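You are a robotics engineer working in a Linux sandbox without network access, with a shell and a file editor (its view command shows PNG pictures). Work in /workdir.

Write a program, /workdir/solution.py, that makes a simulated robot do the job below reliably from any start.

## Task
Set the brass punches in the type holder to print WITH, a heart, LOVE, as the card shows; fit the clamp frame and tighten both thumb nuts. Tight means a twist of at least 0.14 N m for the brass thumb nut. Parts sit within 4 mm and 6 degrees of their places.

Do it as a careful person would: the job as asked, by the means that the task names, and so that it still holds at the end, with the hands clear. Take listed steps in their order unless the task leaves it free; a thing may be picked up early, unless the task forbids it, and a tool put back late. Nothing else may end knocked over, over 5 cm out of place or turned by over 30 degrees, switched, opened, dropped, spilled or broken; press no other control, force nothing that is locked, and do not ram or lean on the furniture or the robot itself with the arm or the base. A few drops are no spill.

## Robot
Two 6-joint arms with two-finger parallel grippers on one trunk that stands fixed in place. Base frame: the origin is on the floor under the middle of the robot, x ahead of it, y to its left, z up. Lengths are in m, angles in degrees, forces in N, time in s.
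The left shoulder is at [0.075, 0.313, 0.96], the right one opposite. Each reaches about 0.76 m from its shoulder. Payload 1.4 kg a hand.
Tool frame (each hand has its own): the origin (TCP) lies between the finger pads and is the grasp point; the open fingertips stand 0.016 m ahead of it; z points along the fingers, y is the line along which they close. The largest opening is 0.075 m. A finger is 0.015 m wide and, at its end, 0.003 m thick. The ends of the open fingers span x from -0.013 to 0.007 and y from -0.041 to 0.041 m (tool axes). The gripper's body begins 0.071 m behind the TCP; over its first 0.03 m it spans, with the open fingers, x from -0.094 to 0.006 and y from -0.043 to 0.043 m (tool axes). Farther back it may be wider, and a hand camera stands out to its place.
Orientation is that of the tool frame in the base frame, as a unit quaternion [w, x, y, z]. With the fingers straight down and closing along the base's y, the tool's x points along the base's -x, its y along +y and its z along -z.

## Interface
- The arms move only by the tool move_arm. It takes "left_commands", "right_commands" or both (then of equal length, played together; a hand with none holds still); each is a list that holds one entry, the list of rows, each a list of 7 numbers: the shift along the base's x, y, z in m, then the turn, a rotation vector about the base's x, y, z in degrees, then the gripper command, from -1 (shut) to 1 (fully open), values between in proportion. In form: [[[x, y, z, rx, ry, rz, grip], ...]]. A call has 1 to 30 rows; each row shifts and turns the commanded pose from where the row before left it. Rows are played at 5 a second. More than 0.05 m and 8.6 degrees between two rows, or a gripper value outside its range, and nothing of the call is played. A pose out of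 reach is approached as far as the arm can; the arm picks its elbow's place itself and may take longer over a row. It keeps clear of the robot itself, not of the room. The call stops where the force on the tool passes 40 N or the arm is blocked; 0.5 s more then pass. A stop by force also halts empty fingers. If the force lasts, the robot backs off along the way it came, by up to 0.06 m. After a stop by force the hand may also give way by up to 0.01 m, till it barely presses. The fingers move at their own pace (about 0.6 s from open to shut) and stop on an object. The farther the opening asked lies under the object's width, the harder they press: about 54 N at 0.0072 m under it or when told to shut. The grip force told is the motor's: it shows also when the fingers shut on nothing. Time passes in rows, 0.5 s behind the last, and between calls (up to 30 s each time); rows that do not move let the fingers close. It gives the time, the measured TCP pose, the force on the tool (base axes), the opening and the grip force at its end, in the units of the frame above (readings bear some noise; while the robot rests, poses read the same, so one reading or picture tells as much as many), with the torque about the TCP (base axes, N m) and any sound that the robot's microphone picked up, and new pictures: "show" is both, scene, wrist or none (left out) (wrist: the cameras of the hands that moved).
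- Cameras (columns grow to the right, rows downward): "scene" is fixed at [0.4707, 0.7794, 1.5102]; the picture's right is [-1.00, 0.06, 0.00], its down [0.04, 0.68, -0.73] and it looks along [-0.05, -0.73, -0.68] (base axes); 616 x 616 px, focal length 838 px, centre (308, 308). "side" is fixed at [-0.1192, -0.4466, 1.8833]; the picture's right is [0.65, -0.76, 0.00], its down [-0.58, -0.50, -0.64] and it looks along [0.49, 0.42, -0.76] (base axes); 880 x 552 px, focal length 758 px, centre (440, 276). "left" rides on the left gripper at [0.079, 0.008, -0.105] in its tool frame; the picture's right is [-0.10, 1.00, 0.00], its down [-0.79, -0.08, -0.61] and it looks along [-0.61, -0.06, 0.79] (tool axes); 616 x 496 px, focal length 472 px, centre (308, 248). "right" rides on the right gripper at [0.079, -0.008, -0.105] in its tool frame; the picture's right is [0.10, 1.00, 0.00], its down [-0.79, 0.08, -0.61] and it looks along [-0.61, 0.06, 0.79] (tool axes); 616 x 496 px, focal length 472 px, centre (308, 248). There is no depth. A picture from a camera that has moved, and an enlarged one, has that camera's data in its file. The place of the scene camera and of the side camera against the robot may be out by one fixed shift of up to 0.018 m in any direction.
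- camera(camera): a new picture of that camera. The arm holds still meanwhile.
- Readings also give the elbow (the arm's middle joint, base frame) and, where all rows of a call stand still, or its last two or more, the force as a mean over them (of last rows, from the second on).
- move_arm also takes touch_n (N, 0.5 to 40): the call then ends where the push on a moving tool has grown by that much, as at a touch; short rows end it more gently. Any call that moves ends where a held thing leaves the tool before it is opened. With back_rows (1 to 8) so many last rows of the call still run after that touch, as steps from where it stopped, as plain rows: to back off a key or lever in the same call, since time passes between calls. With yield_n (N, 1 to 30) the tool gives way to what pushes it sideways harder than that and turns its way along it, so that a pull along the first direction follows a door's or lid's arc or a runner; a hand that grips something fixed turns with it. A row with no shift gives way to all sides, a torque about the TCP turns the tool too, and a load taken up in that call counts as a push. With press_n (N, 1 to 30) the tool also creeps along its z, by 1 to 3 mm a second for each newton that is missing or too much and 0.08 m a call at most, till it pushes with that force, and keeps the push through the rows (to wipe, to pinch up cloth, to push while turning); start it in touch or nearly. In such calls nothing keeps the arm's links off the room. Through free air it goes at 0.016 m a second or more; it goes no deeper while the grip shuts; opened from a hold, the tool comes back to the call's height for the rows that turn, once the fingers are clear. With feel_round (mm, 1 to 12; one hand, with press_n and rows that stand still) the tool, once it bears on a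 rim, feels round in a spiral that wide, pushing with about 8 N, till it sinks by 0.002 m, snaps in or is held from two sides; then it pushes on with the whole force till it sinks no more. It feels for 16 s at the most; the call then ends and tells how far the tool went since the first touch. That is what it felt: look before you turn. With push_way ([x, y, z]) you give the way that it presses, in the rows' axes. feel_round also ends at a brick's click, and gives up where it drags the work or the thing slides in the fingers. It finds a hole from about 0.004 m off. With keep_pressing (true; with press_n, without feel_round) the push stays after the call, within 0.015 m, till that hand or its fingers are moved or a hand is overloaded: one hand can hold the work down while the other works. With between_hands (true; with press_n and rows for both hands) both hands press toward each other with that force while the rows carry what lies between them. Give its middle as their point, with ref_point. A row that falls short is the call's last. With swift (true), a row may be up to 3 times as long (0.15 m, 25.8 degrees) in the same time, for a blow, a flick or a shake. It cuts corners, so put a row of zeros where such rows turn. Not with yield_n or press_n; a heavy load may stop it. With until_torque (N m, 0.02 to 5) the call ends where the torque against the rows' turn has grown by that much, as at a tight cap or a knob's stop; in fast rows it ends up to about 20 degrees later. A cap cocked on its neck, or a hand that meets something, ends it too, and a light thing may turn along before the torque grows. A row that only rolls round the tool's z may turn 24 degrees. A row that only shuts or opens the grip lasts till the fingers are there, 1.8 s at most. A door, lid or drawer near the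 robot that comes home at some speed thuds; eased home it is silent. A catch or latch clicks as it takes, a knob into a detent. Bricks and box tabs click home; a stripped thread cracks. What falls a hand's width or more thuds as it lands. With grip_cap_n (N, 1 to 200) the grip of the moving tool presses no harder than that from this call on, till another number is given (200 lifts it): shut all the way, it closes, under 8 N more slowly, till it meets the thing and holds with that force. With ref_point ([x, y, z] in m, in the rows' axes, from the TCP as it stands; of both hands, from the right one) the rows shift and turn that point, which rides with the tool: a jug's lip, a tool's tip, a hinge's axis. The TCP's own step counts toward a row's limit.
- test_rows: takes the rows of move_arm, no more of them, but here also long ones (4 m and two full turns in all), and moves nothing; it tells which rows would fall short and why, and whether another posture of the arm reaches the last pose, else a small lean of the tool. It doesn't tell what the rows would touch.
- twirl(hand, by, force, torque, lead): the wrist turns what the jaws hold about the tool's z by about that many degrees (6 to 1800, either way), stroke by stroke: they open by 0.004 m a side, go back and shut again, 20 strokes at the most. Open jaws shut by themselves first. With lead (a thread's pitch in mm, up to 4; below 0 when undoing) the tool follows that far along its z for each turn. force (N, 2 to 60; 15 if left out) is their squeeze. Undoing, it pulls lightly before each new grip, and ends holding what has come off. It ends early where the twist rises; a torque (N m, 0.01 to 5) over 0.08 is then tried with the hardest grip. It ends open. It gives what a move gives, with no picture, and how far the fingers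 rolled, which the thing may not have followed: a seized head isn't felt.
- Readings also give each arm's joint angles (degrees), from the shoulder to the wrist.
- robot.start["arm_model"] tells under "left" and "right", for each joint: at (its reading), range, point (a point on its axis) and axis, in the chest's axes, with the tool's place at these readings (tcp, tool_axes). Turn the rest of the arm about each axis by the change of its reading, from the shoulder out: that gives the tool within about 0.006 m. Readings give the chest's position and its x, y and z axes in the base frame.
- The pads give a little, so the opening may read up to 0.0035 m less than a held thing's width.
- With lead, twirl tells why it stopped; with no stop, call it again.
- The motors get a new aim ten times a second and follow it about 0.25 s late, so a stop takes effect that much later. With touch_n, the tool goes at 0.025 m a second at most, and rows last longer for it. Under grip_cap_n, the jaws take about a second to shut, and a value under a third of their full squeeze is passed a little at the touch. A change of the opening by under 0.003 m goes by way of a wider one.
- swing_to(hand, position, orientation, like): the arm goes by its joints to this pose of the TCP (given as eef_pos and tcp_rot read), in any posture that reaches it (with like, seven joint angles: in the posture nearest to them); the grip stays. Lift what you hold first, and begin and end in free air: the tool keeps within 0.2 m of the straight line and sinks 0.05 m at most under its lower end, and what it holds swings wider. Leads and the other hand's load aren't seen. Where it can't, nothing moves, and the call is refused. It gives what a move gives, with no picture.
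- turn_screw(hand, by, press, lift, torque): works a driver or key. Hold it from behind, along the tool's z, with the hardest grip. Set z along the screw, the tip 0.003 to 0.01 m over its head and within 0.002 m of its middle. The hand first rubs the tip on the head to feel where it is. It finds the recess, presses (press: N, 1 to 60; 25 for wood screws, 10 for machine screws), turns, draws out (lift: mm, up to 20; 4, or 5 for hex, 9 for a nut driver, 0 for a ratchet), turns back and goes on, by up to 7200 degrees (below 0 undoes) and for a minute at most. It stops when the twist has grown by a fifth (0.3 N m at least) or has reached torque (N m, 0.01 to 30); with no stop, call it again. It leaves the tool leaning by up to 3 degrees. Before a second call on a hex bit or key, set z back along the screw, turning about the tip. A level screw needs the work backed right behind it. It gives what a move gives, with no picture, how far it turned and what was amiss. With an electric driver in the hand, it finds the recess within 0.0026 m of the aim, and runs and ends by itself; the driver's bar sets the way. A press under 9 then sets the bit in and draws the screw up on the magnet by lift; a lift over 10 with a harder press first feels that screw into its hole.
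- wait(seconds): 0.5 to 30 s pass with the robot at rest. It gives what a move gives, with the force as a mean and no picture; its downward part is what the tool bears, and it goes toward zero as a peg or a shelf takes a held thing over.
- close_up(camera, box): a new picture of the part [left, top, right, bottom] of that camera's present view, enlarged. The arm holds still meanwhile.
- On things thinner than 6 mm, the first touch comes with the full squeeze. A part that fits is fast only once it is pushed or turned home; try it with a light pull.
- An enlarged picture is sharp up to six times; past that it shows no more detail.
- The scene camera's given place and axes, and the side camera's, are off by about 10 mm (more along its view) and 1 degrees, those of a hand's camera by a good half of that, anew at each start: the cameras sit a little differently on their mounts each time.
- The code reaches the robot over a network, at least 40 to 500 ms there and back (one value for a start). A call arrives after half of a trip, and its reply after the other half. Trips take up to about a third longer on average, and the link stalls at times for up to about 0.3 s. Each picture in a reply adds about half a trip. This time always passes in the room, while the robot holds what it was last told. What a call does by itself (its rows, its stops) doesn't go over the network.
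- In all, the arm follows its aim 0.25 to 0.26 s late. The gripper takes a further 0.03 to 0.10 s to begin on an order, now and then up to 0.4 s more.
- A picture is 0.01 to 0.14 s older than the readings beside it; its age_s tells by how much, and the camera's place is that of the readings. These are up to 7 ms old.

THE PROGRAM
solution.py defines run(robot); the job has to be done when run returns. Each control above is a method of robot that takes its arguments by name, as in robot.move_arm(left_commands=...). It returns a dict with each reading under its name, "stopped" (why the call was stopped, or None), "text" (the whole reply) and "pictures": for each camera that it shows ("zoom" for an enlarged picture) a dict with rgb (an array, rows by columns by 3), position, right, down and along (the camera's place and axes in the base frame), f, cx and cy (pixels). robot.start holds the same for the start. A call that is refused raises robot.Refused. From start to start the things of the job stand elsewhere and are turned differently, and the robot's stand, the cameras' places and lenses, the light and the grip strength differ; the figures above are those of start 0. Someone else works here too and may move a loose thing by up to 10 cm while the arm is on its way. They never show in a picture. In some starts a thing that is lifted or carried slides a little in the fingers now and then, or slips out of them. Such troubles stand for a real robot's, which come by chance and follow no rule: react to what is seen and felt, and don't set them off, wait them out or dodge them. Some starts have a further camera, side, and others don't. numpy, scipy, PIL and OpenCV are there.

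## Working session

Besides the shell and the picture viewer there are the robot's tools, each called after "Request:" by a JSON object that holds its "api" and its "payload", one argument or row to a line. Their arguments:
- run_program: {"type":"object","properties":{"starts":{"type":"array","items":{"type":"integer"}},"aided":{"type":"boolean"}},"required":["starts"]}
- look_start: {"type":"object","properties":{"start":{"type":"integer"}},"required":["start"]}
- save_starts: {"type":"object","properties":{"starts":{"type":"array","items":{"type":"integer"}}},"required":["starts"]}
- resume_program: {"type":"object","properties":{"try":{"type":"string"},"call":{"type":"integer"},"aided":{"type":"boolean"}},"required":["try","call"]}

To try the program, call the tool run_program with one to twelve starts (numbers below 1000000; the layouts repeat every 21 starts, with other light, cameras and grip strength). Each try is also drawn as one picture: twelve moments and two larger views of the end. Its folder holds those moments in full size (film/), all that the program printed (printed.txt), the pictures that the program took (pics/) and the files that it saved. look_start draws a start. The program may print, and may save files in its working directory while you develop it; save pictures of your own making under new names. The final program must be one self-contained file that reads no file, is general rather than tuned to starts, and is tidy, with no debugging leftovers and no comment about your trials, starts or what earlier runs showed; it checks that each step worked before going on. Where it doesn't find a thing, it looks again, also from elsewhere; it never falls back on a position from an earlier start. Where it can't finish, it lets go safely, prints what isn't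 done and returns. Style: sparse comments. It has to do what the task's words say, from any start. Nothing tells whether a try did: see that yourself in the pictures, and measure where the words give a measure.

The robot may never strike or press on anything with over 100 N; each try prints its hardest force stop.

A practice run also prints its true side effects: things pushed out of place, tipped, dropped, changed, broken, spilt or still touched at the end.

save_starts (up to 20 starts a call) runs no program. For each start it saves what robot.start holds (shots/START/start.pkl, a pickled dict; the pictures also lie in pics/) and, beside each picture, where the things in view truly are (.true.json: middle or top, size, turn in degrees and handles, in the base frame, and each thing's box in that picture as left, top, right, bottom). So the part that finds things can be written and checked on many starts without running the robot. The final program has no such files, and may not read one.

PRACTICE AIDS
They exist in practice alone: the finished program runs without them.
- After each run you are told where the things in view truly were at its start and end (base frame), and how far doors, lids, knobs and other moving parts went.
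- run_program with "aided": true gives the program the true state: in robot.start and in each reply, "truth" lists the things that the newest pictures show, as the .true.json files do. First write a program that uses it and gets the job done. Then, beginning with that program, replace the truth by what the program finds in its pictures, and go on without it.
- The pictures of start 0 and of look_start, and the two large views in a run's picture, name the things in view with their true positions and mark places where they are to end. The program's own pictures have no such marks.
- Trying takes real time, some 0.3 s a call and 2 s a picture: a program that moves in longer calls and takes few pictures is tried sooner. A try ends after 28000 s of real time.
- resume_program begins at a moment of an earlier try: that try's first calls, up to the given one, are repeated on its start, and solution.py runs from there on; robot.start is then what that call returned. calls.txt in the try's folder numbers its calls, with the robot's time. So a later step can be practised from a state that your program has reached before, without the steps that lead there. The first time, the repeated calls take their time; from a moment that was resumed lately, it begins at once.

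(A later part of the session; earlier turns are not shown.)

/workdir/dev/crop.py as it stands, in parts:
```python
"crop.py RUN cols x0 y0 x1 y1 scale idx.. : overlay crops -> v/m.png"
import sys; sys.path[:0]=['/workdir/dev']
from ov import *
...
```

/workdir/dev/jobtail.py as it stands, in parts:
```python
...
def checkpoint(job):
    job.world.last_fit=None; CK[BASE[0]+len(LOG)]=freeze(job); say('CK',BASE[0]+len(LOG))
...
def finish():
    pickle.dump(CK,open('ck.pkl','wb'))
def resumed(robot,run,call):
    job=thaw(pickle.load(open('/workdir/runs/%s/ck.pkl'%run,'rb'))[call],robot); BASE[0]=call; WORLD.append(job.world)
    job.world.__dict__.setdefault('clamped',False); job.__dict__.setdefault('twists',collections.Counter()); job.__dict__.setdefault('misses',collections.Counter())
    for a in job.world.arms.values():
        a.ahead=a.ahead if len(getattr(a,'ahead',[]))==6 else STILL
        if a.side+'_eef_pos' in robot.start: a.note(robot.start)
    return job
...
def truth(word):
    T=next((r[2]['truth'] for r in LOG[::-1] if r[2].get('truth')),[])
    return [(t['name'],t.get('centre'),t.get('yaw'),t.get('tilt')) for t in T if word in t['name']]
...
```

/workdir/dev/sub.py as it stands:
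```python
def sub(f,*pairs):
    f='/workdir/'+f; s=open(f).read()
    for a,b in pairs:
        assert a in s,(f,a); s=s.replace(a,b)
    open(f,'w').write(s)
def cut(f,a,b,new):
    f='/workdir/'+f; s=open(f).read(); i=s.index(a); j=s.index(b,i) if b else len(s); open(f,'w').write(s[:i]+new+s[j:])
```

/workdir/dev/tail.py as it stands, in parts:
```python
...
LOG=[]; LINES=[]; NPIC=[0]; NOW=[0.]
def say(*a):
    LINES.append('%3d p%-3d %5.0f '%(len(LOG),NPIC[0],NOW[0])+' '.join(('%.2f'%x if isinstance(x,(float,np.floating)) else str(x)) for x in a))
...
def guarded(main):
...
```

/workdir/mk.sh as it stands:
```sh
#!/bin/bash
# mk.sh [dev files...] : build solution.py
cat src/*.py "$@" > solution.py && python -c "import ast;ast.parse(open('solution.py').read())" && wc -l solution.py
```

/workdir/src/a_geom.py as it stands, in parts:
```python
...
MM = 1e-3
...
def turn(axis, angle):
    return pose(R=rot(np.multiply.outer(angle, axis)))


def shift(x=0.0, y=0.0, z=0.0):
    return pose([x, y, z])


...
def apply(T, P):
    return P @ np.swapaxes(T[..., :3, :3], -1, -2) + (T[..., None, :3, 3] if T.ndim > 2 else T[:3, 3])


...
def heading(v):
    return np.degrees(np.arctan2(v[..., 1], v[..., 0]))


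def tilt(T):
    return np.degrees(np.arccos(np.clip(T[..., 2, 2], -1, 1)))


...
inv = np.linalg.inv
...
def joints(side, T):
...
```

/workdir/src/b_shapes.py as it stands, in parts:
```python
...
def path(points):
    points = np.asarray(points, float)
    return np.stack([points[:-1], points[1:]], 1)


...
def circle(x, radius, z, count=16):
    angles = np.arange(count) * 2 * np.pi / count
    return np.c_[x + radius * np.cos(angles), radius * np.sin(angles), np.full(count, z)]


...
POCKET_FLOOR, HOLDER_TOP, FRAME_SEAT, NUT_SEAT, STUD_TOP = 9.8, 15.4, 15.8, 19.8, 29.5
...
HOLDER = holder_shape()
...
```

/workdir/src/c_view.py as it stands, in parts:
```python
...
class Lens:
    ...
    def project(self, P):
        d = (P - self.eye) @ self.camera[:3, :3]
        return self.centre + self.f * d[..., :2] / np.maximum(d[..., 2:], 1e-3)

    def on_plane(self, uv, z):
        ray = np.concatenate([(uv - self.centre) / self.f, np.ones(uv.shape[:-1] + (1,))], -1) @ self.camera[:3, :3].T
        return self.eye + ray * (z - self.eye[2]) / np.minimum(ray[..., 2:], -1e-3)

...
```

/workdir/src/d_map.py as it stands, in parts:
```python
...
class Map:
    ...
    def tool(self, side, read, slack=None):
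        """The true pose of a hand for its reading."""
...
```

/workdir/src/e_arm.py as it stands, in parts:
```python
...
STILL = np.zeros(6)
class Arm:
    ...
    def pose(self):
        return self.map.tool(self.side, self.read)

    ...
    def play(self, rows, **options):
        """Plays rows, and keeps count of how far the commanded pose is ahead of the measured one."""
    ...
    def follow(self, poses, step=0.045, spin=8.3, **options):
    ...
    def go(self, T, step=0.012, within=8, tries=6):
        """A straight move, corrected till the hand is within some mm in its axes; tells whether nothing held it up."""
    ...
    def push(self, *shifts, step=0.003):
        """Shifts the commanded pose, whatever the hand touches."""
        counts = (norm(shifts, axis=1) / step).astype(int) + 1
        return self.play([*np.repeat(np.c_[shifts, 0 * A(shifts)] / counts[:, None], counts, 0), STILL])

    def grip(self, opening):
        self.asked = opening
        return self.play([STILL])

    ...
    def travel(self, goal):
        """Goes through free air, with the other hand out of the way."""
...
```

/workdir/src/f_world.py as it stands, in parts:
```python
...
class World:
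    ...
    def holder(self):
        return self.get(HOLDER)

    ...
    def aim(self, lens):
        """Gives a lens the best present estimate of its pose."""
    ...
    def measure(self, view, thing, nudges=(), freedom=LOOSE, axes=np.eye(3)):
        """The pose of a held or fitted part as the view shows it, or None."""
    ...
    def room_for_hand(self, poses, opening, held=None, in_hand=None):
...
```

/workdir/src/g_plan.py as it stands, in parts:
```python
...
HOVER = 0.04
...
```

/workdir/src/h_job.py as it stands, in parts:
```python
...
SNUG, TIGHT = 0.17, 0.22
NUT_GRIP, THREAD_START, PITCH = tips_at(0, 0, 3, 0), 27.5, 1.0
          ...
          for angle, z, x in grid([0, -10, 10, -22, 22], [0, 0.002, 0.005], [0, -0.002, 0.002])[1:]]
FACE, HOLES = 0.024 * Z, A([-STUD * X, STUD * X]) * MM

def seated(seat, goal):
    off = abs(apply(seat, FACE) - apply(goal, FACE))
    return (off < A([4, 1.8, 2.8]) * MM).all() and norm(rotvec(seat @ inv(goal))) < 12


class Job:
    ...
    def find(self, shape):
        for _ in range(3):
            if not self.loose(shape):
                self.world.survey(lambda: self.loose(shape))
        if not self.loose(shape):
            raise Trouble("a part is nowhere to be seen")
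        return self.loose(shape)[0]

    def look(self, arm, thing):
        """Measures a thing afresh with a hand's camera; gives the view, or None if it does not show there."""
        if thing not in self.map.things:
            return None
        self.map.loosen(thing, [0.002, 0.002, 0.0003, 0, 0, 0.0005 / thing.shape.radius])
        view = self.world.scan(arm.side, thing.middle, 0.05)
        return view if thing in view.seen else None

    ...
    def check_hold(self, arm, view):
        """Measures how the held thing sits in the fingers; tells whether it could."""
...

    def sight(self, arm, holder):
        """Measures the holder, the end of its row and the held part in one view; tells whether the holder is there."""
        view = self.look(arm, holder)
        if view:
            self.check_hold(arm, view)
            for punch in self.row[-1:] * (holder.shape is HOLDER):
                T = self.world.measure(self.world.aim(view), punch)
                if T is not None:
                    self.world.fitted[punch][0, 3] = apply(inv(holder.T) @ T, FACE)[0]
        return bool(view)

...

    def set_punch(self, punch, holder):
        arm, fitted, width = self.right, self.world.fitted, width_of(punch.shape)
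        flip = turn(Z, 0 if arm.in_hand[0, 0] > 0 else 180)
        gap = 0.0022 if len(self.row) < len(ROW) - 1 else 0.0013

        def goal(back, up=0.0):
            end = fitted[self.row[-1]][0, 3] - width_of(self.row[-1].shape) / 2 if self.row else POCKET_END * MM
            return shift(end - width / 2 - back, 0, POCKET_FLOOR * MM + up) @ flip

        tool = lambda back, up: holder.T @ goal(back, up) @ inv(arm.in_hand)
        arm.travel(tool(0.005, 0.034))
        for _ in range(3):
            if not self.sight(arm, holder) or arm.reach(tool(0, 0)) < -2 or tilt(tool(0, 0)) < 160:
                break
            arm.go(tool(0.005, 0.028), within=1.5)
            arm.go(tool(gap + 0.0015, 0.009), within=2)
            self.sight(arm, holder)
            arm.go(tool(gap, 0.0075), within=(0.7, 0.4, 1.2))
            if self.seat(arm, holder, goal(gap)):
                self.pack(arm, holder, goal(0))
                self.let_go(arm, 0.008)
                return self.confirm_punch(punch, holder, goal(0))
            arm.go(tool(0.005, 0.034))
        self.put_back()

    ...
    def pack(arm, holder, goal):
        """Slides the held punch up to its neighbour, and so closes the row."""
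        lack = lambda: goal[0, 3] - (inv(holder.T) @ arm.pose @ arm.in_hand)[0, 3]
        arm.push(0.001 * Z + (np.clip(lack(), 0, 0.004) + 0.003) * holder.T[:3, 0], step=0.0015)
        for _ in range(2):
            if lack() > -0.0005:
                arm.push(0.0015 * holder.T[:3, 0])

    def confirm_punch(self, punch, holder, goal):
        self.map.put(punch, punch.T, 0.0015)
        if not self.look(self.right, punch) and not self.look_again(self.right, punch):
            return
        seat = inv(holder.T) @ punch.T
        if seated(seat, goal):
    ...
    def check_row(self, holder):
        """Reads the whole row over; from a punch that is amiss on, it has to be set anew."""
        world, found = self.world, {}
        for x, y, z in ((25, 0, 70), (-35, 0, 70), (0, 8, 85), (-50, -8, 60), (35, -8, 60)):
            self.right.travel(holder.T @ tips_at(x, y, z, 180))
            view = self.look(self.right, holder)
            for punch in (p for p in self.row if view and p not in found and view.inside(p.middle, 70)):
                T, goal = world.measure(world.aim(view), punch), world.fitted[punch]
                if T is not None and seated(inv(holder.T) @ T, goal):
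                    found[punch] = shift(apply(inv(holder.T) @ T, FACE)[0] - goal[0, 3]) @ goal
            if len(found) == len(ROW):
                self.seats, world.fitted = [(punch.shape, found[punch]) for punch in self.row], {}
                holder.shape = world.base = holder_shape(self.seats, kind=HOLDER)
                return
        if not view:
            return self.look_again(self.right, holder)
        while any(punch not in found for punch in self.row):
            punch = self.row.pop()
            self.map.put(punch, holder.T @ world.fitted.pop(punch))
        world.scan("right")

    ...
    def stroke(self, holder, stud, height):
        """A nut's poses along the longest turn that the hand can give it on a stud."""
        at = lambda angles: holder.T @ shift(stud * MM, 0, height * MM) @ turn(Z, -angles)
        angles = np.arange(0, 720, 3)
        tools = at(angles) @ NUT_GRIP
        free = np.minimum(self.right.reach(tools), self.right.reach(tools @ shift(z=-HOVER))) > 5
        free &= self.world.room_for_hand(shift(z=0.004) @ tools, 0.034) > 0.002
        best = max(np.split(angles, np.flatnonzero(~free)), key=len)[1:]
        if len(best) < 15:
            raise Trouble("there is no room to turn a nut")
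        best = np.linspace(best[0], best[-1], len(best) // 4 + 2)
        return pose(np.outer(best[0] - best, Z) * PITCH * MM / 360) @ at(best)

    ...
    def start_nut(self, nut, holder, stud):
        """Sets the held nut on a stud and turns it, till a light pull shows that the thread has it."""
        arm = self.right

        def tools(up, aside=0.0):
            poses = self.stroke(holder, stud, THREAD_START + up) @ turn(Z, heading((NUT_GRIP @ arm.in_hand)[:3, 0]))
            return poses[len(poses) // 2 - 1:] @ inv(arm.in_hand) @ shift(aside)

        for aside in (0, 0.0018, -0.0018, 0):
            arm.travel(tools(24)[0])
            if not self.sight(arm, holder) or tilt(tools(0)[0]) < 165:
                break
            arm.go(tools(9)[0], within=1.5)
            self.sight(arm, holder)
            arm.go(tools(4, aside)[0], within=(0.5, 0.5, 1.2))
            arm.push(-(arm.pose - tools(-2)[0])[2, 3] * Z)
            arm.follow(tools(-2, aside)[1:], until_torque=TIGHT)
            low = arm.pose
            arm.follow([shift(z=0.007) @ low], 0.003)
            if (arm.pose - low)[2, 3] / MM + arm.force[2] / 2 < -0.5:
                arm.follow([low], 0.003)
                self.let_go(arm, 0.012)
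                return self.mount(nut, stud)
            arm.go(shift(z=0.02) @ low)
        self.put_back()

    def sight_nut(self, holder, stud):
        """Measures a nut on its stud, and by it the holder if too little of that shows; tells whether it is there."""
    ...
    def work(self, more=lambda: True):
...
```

```bash
cd /workdir && cat > /tmp/e1.py <<'E'
import sys; sys.path[:0]=['/workdir/dev']
from sub import *
cut('src/h_job.py','    def sight(self','    def set_punch','''    def read_seat(self, view, holder, punch):
        """Where a punch of the row sits as a view shows it, or None if it is not seated there."""
        T, goal = self.world.measure(self.world.aim(view), punch), self.world.fitted[punch]
        if T is None or not seated(inv(holder.T) @ T, goal):
            return None
        face = view.on_plane(view.project(apply(T, FACE)), apply(punch.T, FACE)[2])
        return shift(apply(inv(holder.T), face)[0] - goal[0, 3]) @ goal

    def sight(self, arm, holder):
        """Measures the holder, the end of its row and the held part in one view; tells whether the holder is there."""
        view = self.look(arm, holder)
        if view:
            self.check_hold(arm, view)
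            for punch in self.row[-1:] * (holder.shape is HOLDER):
                seat = self.read_seat(view, holder, punch)
                if seat is not None:
                    self.world.fitted[punch] = seat
        return bool(view)

    @staticmethod
    def seat(arm, holder, goal, rim, spread):
        """Lowers the held part past a rim onto a pose in the holder; if it lands on the rim, it is tried beside."""
        height = lambda: (inv(holder.T) @ arm.pose @ arm.in_hand - goal)[2, 3]
        for aside in ASIDE * spread:
            arm.go(holder.T @ shift(*aside, rim + 0.002) @ goal @ inv(arm.in_hand), 0.005, (0.6, 0.45, 1.3))
            for _ in range(2):
                arm.push(-(height() + 0.0005) * Z)
                if height() < 0.0015 or arm.force[2] > 6:
                    break
            if height() < 0.45 * rim:
                return True
        return False

''')
sub('src/h_job.py',
('FACE, HOLES =','ASIDE = np.r_[np.zeros((2, 2)), circle(0, 1, 0, 6)[[0, 3, 1, 4, 2, 5], :2]] * MM\nFACE, HOLES ='),
('''        for _ in range(3):
            if not self.sight(arm, holder) or arm.reach''','''        for _ in range(2):
            if not self.sight(arm, holder) or arm.reach'''),
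('''            arm.go(tool(gap, 0.0075), within=(0.7, 0.4, 1.2))
            if self.seat(arm, holder, goal(gap)):''','''            if self.seat(arm, holder, goal(gap), 0.0056, (0.5, 0.8)):'''),
('''                T, goal = world.measure(world.aim(view), punch), world.fitted[punch]
                if T is not None and seated(inv(holder.T) @ T, goal):
                    found[punch] = shift(apply(inv(holder.T) @ T, FACE)[0] - goal[0, 3]) @ goal
''','''                seat = self.read_seat(view, holder, punch)
                if seat is not None:
                    found[punch] = seat
'''),
('''        for _ in range(3):
            if not self.sight(arm, holder):
                break
            arm.go(tool(0.026), within=1.5)
            self.sight(arm, holder)
            arm.go(tool(0.0205), within=(0.8, 0.5, 1.5))
            if self.seat(arm, holder, shift(z=0.007) @ seat):
                self.seat(arm, holder, shift(z=0.0015) @ seat)
''','''        for _ in range(2):
            if not self.sight(arm, holder):
                break
            arm.go(tool(0.026), within=1.5)
            self.sight(arm, holder)
            arm.go(tool(0.0205), within=(1.2, 0.7, 1.5))
            if self.seat(arm, holder, shift(z=0.007) @ seat, 0.007, (1.6, 0.7)):
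                arm.push(-(arm.pose - tool(0.001))[2, 3] * Z)
'''),
('free &= self.world.room_for_hand(shift(z=0.004) @ tools, 0.034) > 0.002','free &= self.world.room_for_hand(tools, 0.034) > -0.005'))
cut('src/h_job.py','        def tools(up, aside','            low = arm.pose','''        def poses(up):
            way = self.stroke(holder, stud, THREAD_START + up) @ turn(Z, heading((NUT_GRIP @ arm.in_hand)[:3, 0]))
            return way[len(way) // 2 - 1:]

        for _ in range(3):
            arm.travel(poses(24)[0] @ inv(arm.in_hand))
            if not self.sight(arm, holder) or tilt(arm.in_hand) < 165:
                break
            arm.go(poses(9)[0] @ inv(arm.in_hand), within=1.5)
            self.sight(arm, holder)
            self.seat(arm, holder, inv(holder.T) @ poses(-1)[0], 0.0035, 1.8)
            arm.follow(poses(-2)[1:] @ inv(arm.in_hand), until_torque=TIGHT)
''')
E
python /tmp/e1.py
cat > dev/y4.py <<'E'
def probe(job):
    "dev only: torque at which each nut starts to move"
    arm=job.right; h=job.world.holder
    for stud in job.nuts:
        way=job.stroke(h,stud,NUT_SEAT)@NUT_GRIP; T=way[len(way)//2]; arm.asked=.034
        arm.travel(T@shift(z=-HOVER)); job.sight_nut(h,stud); arm.go(T@shift(z=-.02),within=2); arm.go(T,within=1,tries=3); arm.grip(0)
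        for k in range(6):
            r=arm.play([np.r_[0,0,0,arm.read[:3,2]]*1.2,STILL,STILL]); say('PROBE',stud,r['right_moment'][2],[t[2] for t in truth('nut')],joints('right',arm.read)[5])
        arm.grip(.034); arm.go(arm.pose@shift(z=-HOVER))
def main(robot):
    job=resumed(robot,'018_start1',593)
    try:
        job.work(lambda: len(LOG)<520); checkpoint(job); probe(job)
    finally: finish()
run=guarded(main)
E
./mk.sh dev/tail.py dev/jobtail.py dev/y4.py
```

```text
2037 solution.py
```

Request:
{"api": "resume_program", "payload": {
  "try": "018_start1",
  "call": 593,
  "aided": true
}}

```text
start 1: the program ran to its end; ended at 1634 s after 420 calls; force stops 0; side effects: none; picture: runs/030_start1/film.png
truly, at the start (base frame, m): type holder middle [0.476, -0.111, 0.775], turned 76.0 degrees; letter w punch middle [0.338, 0.228, 0.772], turned -92.0 degrees; letter i punch middle [0.298, 0.162, 0.772], turned -170.0 degrees; letter t punch middle [0.502, 0.239, 0.772], turned 32.0 degrees; letter h punch middle [0.417, 0.142, 0.782], turned 116.0 degrees; heart punch middle [0.455, 0.272, 0.772], turned 20.0 degrees; letter l punch middle [0.332, 0.171, 0.783], turned 28.0 degrees; letter o punch middle [0.376, 0.036, 0.783], turned 38.0 degrees; letter v punch middle [0.297, 0.022, 0.772], turned 113.0 degrees; letter e punch middle [0.434, 0.219, 0.772], turned 173.0 degrees; clamp frame middle [0.349, -0.13, 0.774], turned -92.0 degrees; brass thumb nut middle [0.574, -0.041, 0.765], turned -87.0 degrees; brass thumb nut middle [0.324, -0.345, 0.765], turned -121.0 degrees; letter n punch middle [0.418, 0.081, 0.78], turned -90.0 degrees; type board middle [0.418, 0.1, 0.765], turned -90.0 degrees; letter a punch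 middle [0.48, 0.157, 0.78], turned -90.0 degrees
truly, at the end (base frame, m): type holder middle [0.404, -0.264, 0.775], turned 78.0 degrees; letter w punch middle [0.392, -0.32, 0.782], turned -102.0 degrees; letter i punch middle [0.396, -0.305, 0.782], turned -102.0 degrees; letter t punch middle [0.398, -0.294, 0.782], turned -102.0 degrees; letter h punch middle [0.401, -0.279, 0.782], turned 78.0 degrees; heart punch middle [0.405, -0.263, 0.782], turned -102.0 degrees; letter l punch middle [0.408, -0.249, 0.782], turned -102.0 degrees; letter o punch middle [0.411, -0.235, 0.782], turned 78.0 degrees; letter v punch middle [0.414, -0.219, 0.782], turned -102.0 degrees; letter e punch middle [0.417, -0.205, 0.782], turned -102.0 degrees; clamp frame middle [0.404, -0.264, 0.778], turned -103.0 degrees; brass thumb nut middle [0.425, -0.166, 0.786], turned -117.0 degrees; brass thumb nut middle [0.383, -0.361, 0.786], turned 123.0 degrees; frame rest middle [0.349, -0.13, 0.766], turned -93.0 degrees; setting card middle [0.49, -0.344, 0.815], turned -90.0 degrees; letter n punch middle [0.418, 0.081, 0.78], turned -90.0 degrees
calls 420 pics 44 t 1634.5 cpu 34
```

```bash
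cd /workdir; cat > dev/n.sh <<'E'
#!/bin/bash
# n.sh RUN : compact trace of the frame and nut stage
awk '/ row 9/{f=1} f' runs/$1/trace.txt | grep -v "MAP\| dq \|saw . \|miss . \|CK\|    go True\|## move_arm stopped\|took op\|push \[ 0.  0. 28" | sed 's/stopped in row \([0-9]*\) ([a-z]* hand): the torque grew by the amount asked; the commanded pose is now the measured one/STOP\1/; s/holder True .* fit/fit/; s/{.*}//; s/(\[0\.[0-9]*, -\?0\.[0-9]*, /(/g' | cut -c9-${2:-150}
E
chmod +x dev/n.sh; dev/n.sh 030_start1 | awk '/NUT .* tw 0/{n++; if(n%4!=1){skip=1;next}} /follow.*None/{if(skip){skip=0;next}} {print}' | head -100
```

```text
   922   row 9 [ 57.2  41.9  30.3  14.8  -1.4 -15.6 -30.4 -47.  -61. ]
   922 TAKE frame [ 355.5 -130.1  772. ] yaw -92.7 tilt 0.0 right lean 0 slant 0 w44.0 sp56 k192 c0.26 -> [ 408.3 -262.7  779.8] yaw -102.0 ti
   936   hold True d [-2.1  0.1  1. ] [ 0.  -0.  -0.1] sup 0.69 let 0.00 sh 0.74
   938   hold True d [-0.2  0.1  0.6] [ 0.   0.  -0.1] sup 0.75 let 0.00 sh 0.74
   947     push [ -0.   -0.  -10.8] 1 F [-2.  0. 16.] in holder [ 0.3  0.7 29.5] [ 0.3  0.1 -0.1]
   950     push [-0.  -0.  -9.1] 1 F [1. 0. 0.] in holder [-0.5 -0.4 24.8] [-0.1 -0.  -0.2]
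   951     push [-0.  -0.  -2.5] 1 F [-1.  1. -0.] in holder [-0.6 -0.6 22.4] [-0.1  0.  -0.1]
   952     push [-0.  -0.  -5.5] 1 F [-2.  1.  4.] in holder [-0.6 -0.7 17.6] [-0.1  0.  -0.1]
   956   frame True [-0.7 -0.5 14.5] yaw 0.1 tilt 0.8 0.87
   956 TAKE nut [580.7 -40.7 760. ] yaw 3.6 tilt 0.0 right lean 36 slant 0 w21.8 sp34 k11 c0.24 -> [ 327. -270.  760.] yaw -75.0 tilt 0.0
   971   hold True d [-0.5  0.  -0.4] [ 0. -0. -0.] sup 0.88 let 0.00 sh 0.66
   976 TAKE nut [ 329.6 -346.1  760. ] yaw -12.5 tilt 0.1 right lean 0 slant 0 w21.8 sp34 k2 c0.00 
   988   hold True d [ 0.1 -0.  -0.4] [-0.   1.1  0. ] sup 0.98 let 0.00 sh 0.60
   992   hold True d [ 0.2  0.  -0.3] [0.  0.2 0. ] sup 0.98 let 0.00 sh 0.60
   997     push [-0. -0. -6.] 1 F [-3.  1.  2.] in holder [100.4  -0.5  26.7] [-0.1  0.2 94.1]
  1003     follow  None err [-1.8  0.7  0.9] left 1 F [ 2. -3.  8.] [-0.13, 0.02, 0.06] op 19.80 in holder [99.7 -2.  25.7] [ -0.5   0.3 -29.3
  1005     follow  None err [-0.  -0.9 -4.7] left 0 F [-4.  3. -8.] [-0.01, -0.11, -0.03] op 19.80 in holder [100.7  -2.   28. ] [ -0.8   0.1 
  1006     follow  None err [ 0.1 -0.9  0.8] left 0 F [-1. -0.  4.] [-0.12, -0.15, -0.09] op 19.80 in holder [100.7  -1.8  26.6] [ -0.6   0.1 
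  1009 TAKE nut [ 327.4 -270.2  760. ] yaw -75.3 tilt 0.0 right lean 0 slant 0 w21.8 sp34 k2 c0.00 
  1024   hold True d [ 0.2 -0.   0.5] [ 0.   1.6 -0. ] sup 0.96 let 0.00 sh 0.65
  1026   hold True d [ 0. -0.  0.] [-0.   0.1 -0. ] sup 0.94 let 0.00 sh 0.65
  1032     push [-0.  -0.  -6.6] 1 F [-5. -1.  6.] in holder [-100.     0.    29.3] [ -0.4   0.4 131.8]
  1037     push [-0.  -0.  -6.8] 1 F [0. 0. 5.] in holder [-100.3    1.    30. ] [  0.1  -0.4 131.5]
  1039     push [-0.  -0.  -4.3] 1 F [ 5.  3. 12.] in holder [-99.9   0.3  28.7] [  0.1  -0.4 131.5]
  1041     push [-0.  -0.  -6.6] 1 F [4. 2. 4.] in holder [-98.1   1.5  30.2] [  0.3  -0.5 131.2]
  1042     push [-0.  -0.  -4.5] 1 F [0. 0. 8.] in holder [-98.1   1.6  29.6] [  0.2  -0.5 131.2]
  1049     push [-0.  -0.  -5.9] 1 F [-0. -0.  5.] in holder [-103.3    1.6   29.9] [  0.6  -0.3 131.7]
  1050     push [-0.  -0.  -4.2] 1 F [-2. -1. 10.] in holder [-103.     1.2   29. ] [  0.5  -0.2 131.7]
  1055     push [-0.  -0.  -5.7] 1 F [1. 1. 4.] in holder [-98.1   0.9  29.6] [ -0.1  -0.1 131.6]
  1056     push [-0.  -0.  -3.9] 1 F [ 6.  2. 12.] in holder [-98.1   0.8  29.1] [ -0.1  -0.  131.7]
  1063     push [-0. -0. -5.] 1 F [6. 1. 6.] in holder [-100.2   -2.4   29.3] [ -0.1  -0.  131.6]
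  1067     push [-0.  -0.  -6.6] 1 F [2. 2. 9.] in holder [-101.     1.4   29.6] [  0.1  -0.2 131.5]
  1074     push [-0.  -0.  -7.5] 1 F [-1.  0.  6.] in holder [-99.4  -0.1  29.9] [  0.1  -0.1 131.5]
  1080     follow  None err [-0.6  5.   4.2] left 2 F [ 3. -0.  9.] [-0.07, -0.01, 0.09] op 20.90 in holder [-105.5   -1.6   29.1] [-0.1  1.6 
  1081     follow  None err [-1.8 -0.5 -1.6] left 0 F [-0.  1. -3.] [0.02, -0.03, 0.03] op 20.90 in holder [-104.6   -3.2   34.5] [0.1 1.7 3.1
  1090   hold True d [-0.2  0.   0.1] [-0.  -0.1 -0. ] sup 0.94 let 0.00 sh 0.65
  1092   hold True d [ 0. -0. -0.] [-0.  -0.1 -0. ] sup 0.94 let 0.00 sh 0.65
  1100     push [-0.  -0.  -6.8] 1 F [2. 2. 7.] in holder [-100.7    3.    29.4] [  0.4  -0.  131.3]
  1107     push [-0. -0. -7.] 1 F [-0. -1.  3.] in holder [-100.6    0.6   29.6] [ -0.1  -0.2 131.5]
  1108     push [-0.  -0.  -3.9] 1 F [-3. -1.  9.] in holder [-100.4    0.3   29. ] [ -0.2  -0.1 131.5]
  1114     push [-0.  -0.  -6.7] 1 F [-5. -3.  5.] in holder [-98.5   0.3  29.3] [  0.1   0.1 131.9]
  1115     push [-0.  -0.  -3.6] 1 F [-2. -2.  9.] in holder [-98.6   0.2  29. ] [  0.1   0.  131.9]
  1118     push [-0.  -0.  -6.3] 1 F [-2. -1.  0.] in holder [-102.1   -0.3   27. ] [ -0.1  -0.2 131.9]
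  1125     follow  None err [-1.1  2.4  1.5] left 1 F [ 2. -0.  1.] [0.06, -0.3, 0.04] op 20.90 in holder [-102.3   -1.7   26.3] [-0.4 -0.1  3
  1127     follow  None err [ 0.5 -1.4 -3.1] left 1 F [  1.  -1. -10.] [0.25, -0.02, -0.01] op 20.90 in holder [-100.7   -0.9   30.2] [-0.5 -1
  1128     follow  None err [ 1.1 -1.9  0.6] left 1 F [ 1.  0. -0.] [-0.15, 0.07, 0.04] op 20.90 in holder [-100.3   -0.2   26.9] [-0.3 -1.1  
  1135   NUT 100.20 True fit [100.8   0.3  26.8] sup 0.94 tw 0 [(0.792], 172.0), (0.792], 121.0)]
  1148     follow  None err [-1.4 -0.7 -0.6] left 1 F [ 2. -2.  0.] [0.06, -0.07, 0.14] op 20.90 
  1210   NUT 100.20 True fit [100.9   0.5  24.2] sup 0.93 tw 0 [(0.792], 172.0), (0.789], -96.0)]
  1219     follow  None err [0.6 1.2 0.1] left 1 F [ 2. -1.  1.] [-0.29, -0.36, 0.02] op 20.70 
  1240     follow  STOP21 err [-0.5  1.4 -0.4] left 18 F [-4.  3.  1.] [0.12, 0.0, -0.06] op 20.00 
  1283     follow  STOP21 err [-0.1  1.8 -0.8] left 15 F [-3.  1.  0.] [0.03, -0.16, -0.13] op 20.70 
  1291   NUT -100.20 True fit [-101.7    0.6   27. ] sup 0.93 tw 0 [(0.792], 172.0), (0.786], 82.0)]
  1366   NUT -100.20 True fit [-101.3    0.7   24.2] sup 0.93 tw 0 [(0.789], -41.0), (0.786], 82.0)]
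  1379     follow  None err [ 0.3  4.  -0.1] left 2 F [-1.  2. -3.] [0.17, -0.29, 0.1] op 20.00 
  1444   NUT -100.20 True fit [-101.5    0.6   21.4] sup 0.92 tw 0 [(0.786], 105.0), (0.786], 81.0)]
  1453     follow  STOP11 err [-2.4  2.4 -0.2] left 113 F [1. 1. 1.] [-0.2, 0.02, -0.08] op 20.20 
  1459   NUT 100.20 True fit [100.6  -0.7  21.5] sup 0.92 tw 1 [(0.786], -18.0), (0.786], 81.0)]
  1477     follow  None err [-0.9 -2.5 -0.8] left 1 F [ 5. -0.  1.] [-0.22, 0.31, 0.22] op 20.00 
  1512     follow  STOP3 err [ 0.3  1.7 -0.4] left 145 F [ 3. -0.  1.] [-0.14, -0.32, -0.13] op 20.00 
  1517   NUT 100.20 True fit [100.6  -0.3  20.3] sup 0.89 tw 1 [(0.786], -18.0), (0.786], 126.0)]
  1522     follow  STOP3 err [0.8 1.6 1. ] left 68 F [ 5. -0.  1.] [-0.14, 0.1, -0.06] op 20.20 
  1528   NUT -100.20 True fit [-101.3   -0.6   21.4] sup 0.93 tw 1 [(0.786], -18.0), (0.786], 124.0)]
  1557     follow  STOP2 err [-0.4  2.5 -0. ] left 130 F [4. 1. 0.] [0.23, -0.14, -0.13] op 20.00 
  1562   NUT -100.20 True fit [-101.2   -0.6   21.4] sup 0.92 tw 1 [(0.786], -87.0), (0.786], 124.0)]
  1572     follow  STOP15 err [-1.   1.6 -0.2] left 45 F [-4. -1. -0.] [-0.18, 0.07, -0.08] op 20.20 
  1578   NUT 100.20 True fit [100.1  -0.2  19.9] sup 0.87 tw 2 [(0.786], -112.0), (0.786], 124.0)]
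  1584     follow  STOP3 err [-0.2  0.7 -0.4] left 69 F [ 5. -1.  1.] [-0.03, 0.27, -0.12] op 20.20 
  1590   NUT -100.20 True fit [-101.2   -0.7   21.4] sup 0.93 tw 2 [(0.786], -112.0), (0.786], 124.0)]
  1597     follow  STOP3 err [-1.4  2.6  0. ] left 69 F [3. 2. 1.] [-0.14, -0.25, -0.06] op 20.70 
  1603   NUT 100.20 True fit [100.1  -0.2  19.7] sup 0.92 tw 3 [(0.786], -113.0), (0.786], 124.0)]
  1610 PROBE 100.20 0.14 [-113.0, 124.0] 0.04
  1611 PROBE 100.20 0.26 [-113.0, 124.0] 0.42
  1612 PROBE 100.20 0.31 [-113.0, 124.0] 1.30
  1613 PROBE 100.20 0.29 [-113.0, 124.0] 2.68
  1614 PROBE 100.20 0.26 [-113.0, 124.0] 3.78
  1615 PROBE 100.20 0.28 [-113.0, 123.0] 4.76
  1621   NUT -100.20 True fit [-101.6   -0.8   21.1] sup 0.89 tw 3 [(0.786], -113.0), (0.786], 123.0)]
  1626 PROBE -100.20 0.13 [-114.0, 123.0] -0.30
  1627 PROBE -100.20 0.24 [-114.0, 123.0] -0.15
  1628 PROBE -100.20 0.28 [-114.0, 123.0] 0.39
  1630 PROBE -100.20 0.35 [-115.0, 123.0] 1.24
  1631 PROBE -100.20 0.30 [-116.0, 123.0] 2.37
  1632 PROBE -100.20 0.34 [-117.0, 123.0] 3.48
```

```bash
cd /workdir && ls && cat mk.sh && wc -l src/*.py dev/*.py
```

```text
bak
bk.sh
dev
mk.sh
mont.py
pics
runs
shots
solution.py
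src
start0
tools_list.py
v
#!/bin/bash
# mk.sh [dev files...] : build solution.py
cat src/*.py "$@" > solution.py && python -c "import ast;ast.parse(open('solution.py').read())" && wc -l solution.py
   126 src/a_geom.py
   209 src/b_shapes.py
   309 src/c_view.py
   136 src/d_map.py
   133 src/e_arm.py
   305 src/f_world.py
   257 src/g_plan.py
   434 src/h_job.py
    45 dev/ba.py
    25 dev/ba2.py
    17 dev/card_dbg.py
    13 dev/ck.py
    18 dev/col.py
     9 dev/crop.py
    32 dev/dv.py
    31 dev/e1.py
    35 dev/e2.py
    36 dev/e3.py
    26 dev/err.py
    44 dev/exp_base.py
    38 dev/f1.py
    19 dev/f2.py
    20 dev/fing.py
    24 dev/glyph.py
    12 dev/h1.py
    52 dev/jobtail.py
    24 dev/joint.py
    37 dev/kin.py
    22 dev/m2.py
    25 dev/m3.py
    36 dev/m4.py
    36 dev/m5.py
     8 dev/m6.py
    23 dev/m7.py
    26 dev/m_punch.py
    14 dev/obs_dump.py
    29 dev/ov.py
    68 dev/p1.py
     8 dev/plot.py
    38 dev/replay.py
     7 dev/sub.py
    12 dev/t1.py
    13 dev/t2.py
    19 dev/t3.py
    19 dev/t4.py
    18 dev/t5.py
    17 dev/t6.py
     9 dev/t7.py
    33 dev/t8.py
    61 dev/tail.py
   100 dev/vis0.py
    25 dev/x4.py
    41 dev/x5.py
    37 dev/xbase.py
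     6 dev/y1.py
     7 dev/y2.py
     7 dev/y3.py
    15 dev/y4.py
    25 dev/y5.py
    24 dev/z1.py
    26 dev/z1a.py
    39 dev/z1b.py
    35 dev/z1c.py
     7 dev/z1d.py
    24 dev/z1e.py
  3425 total
```

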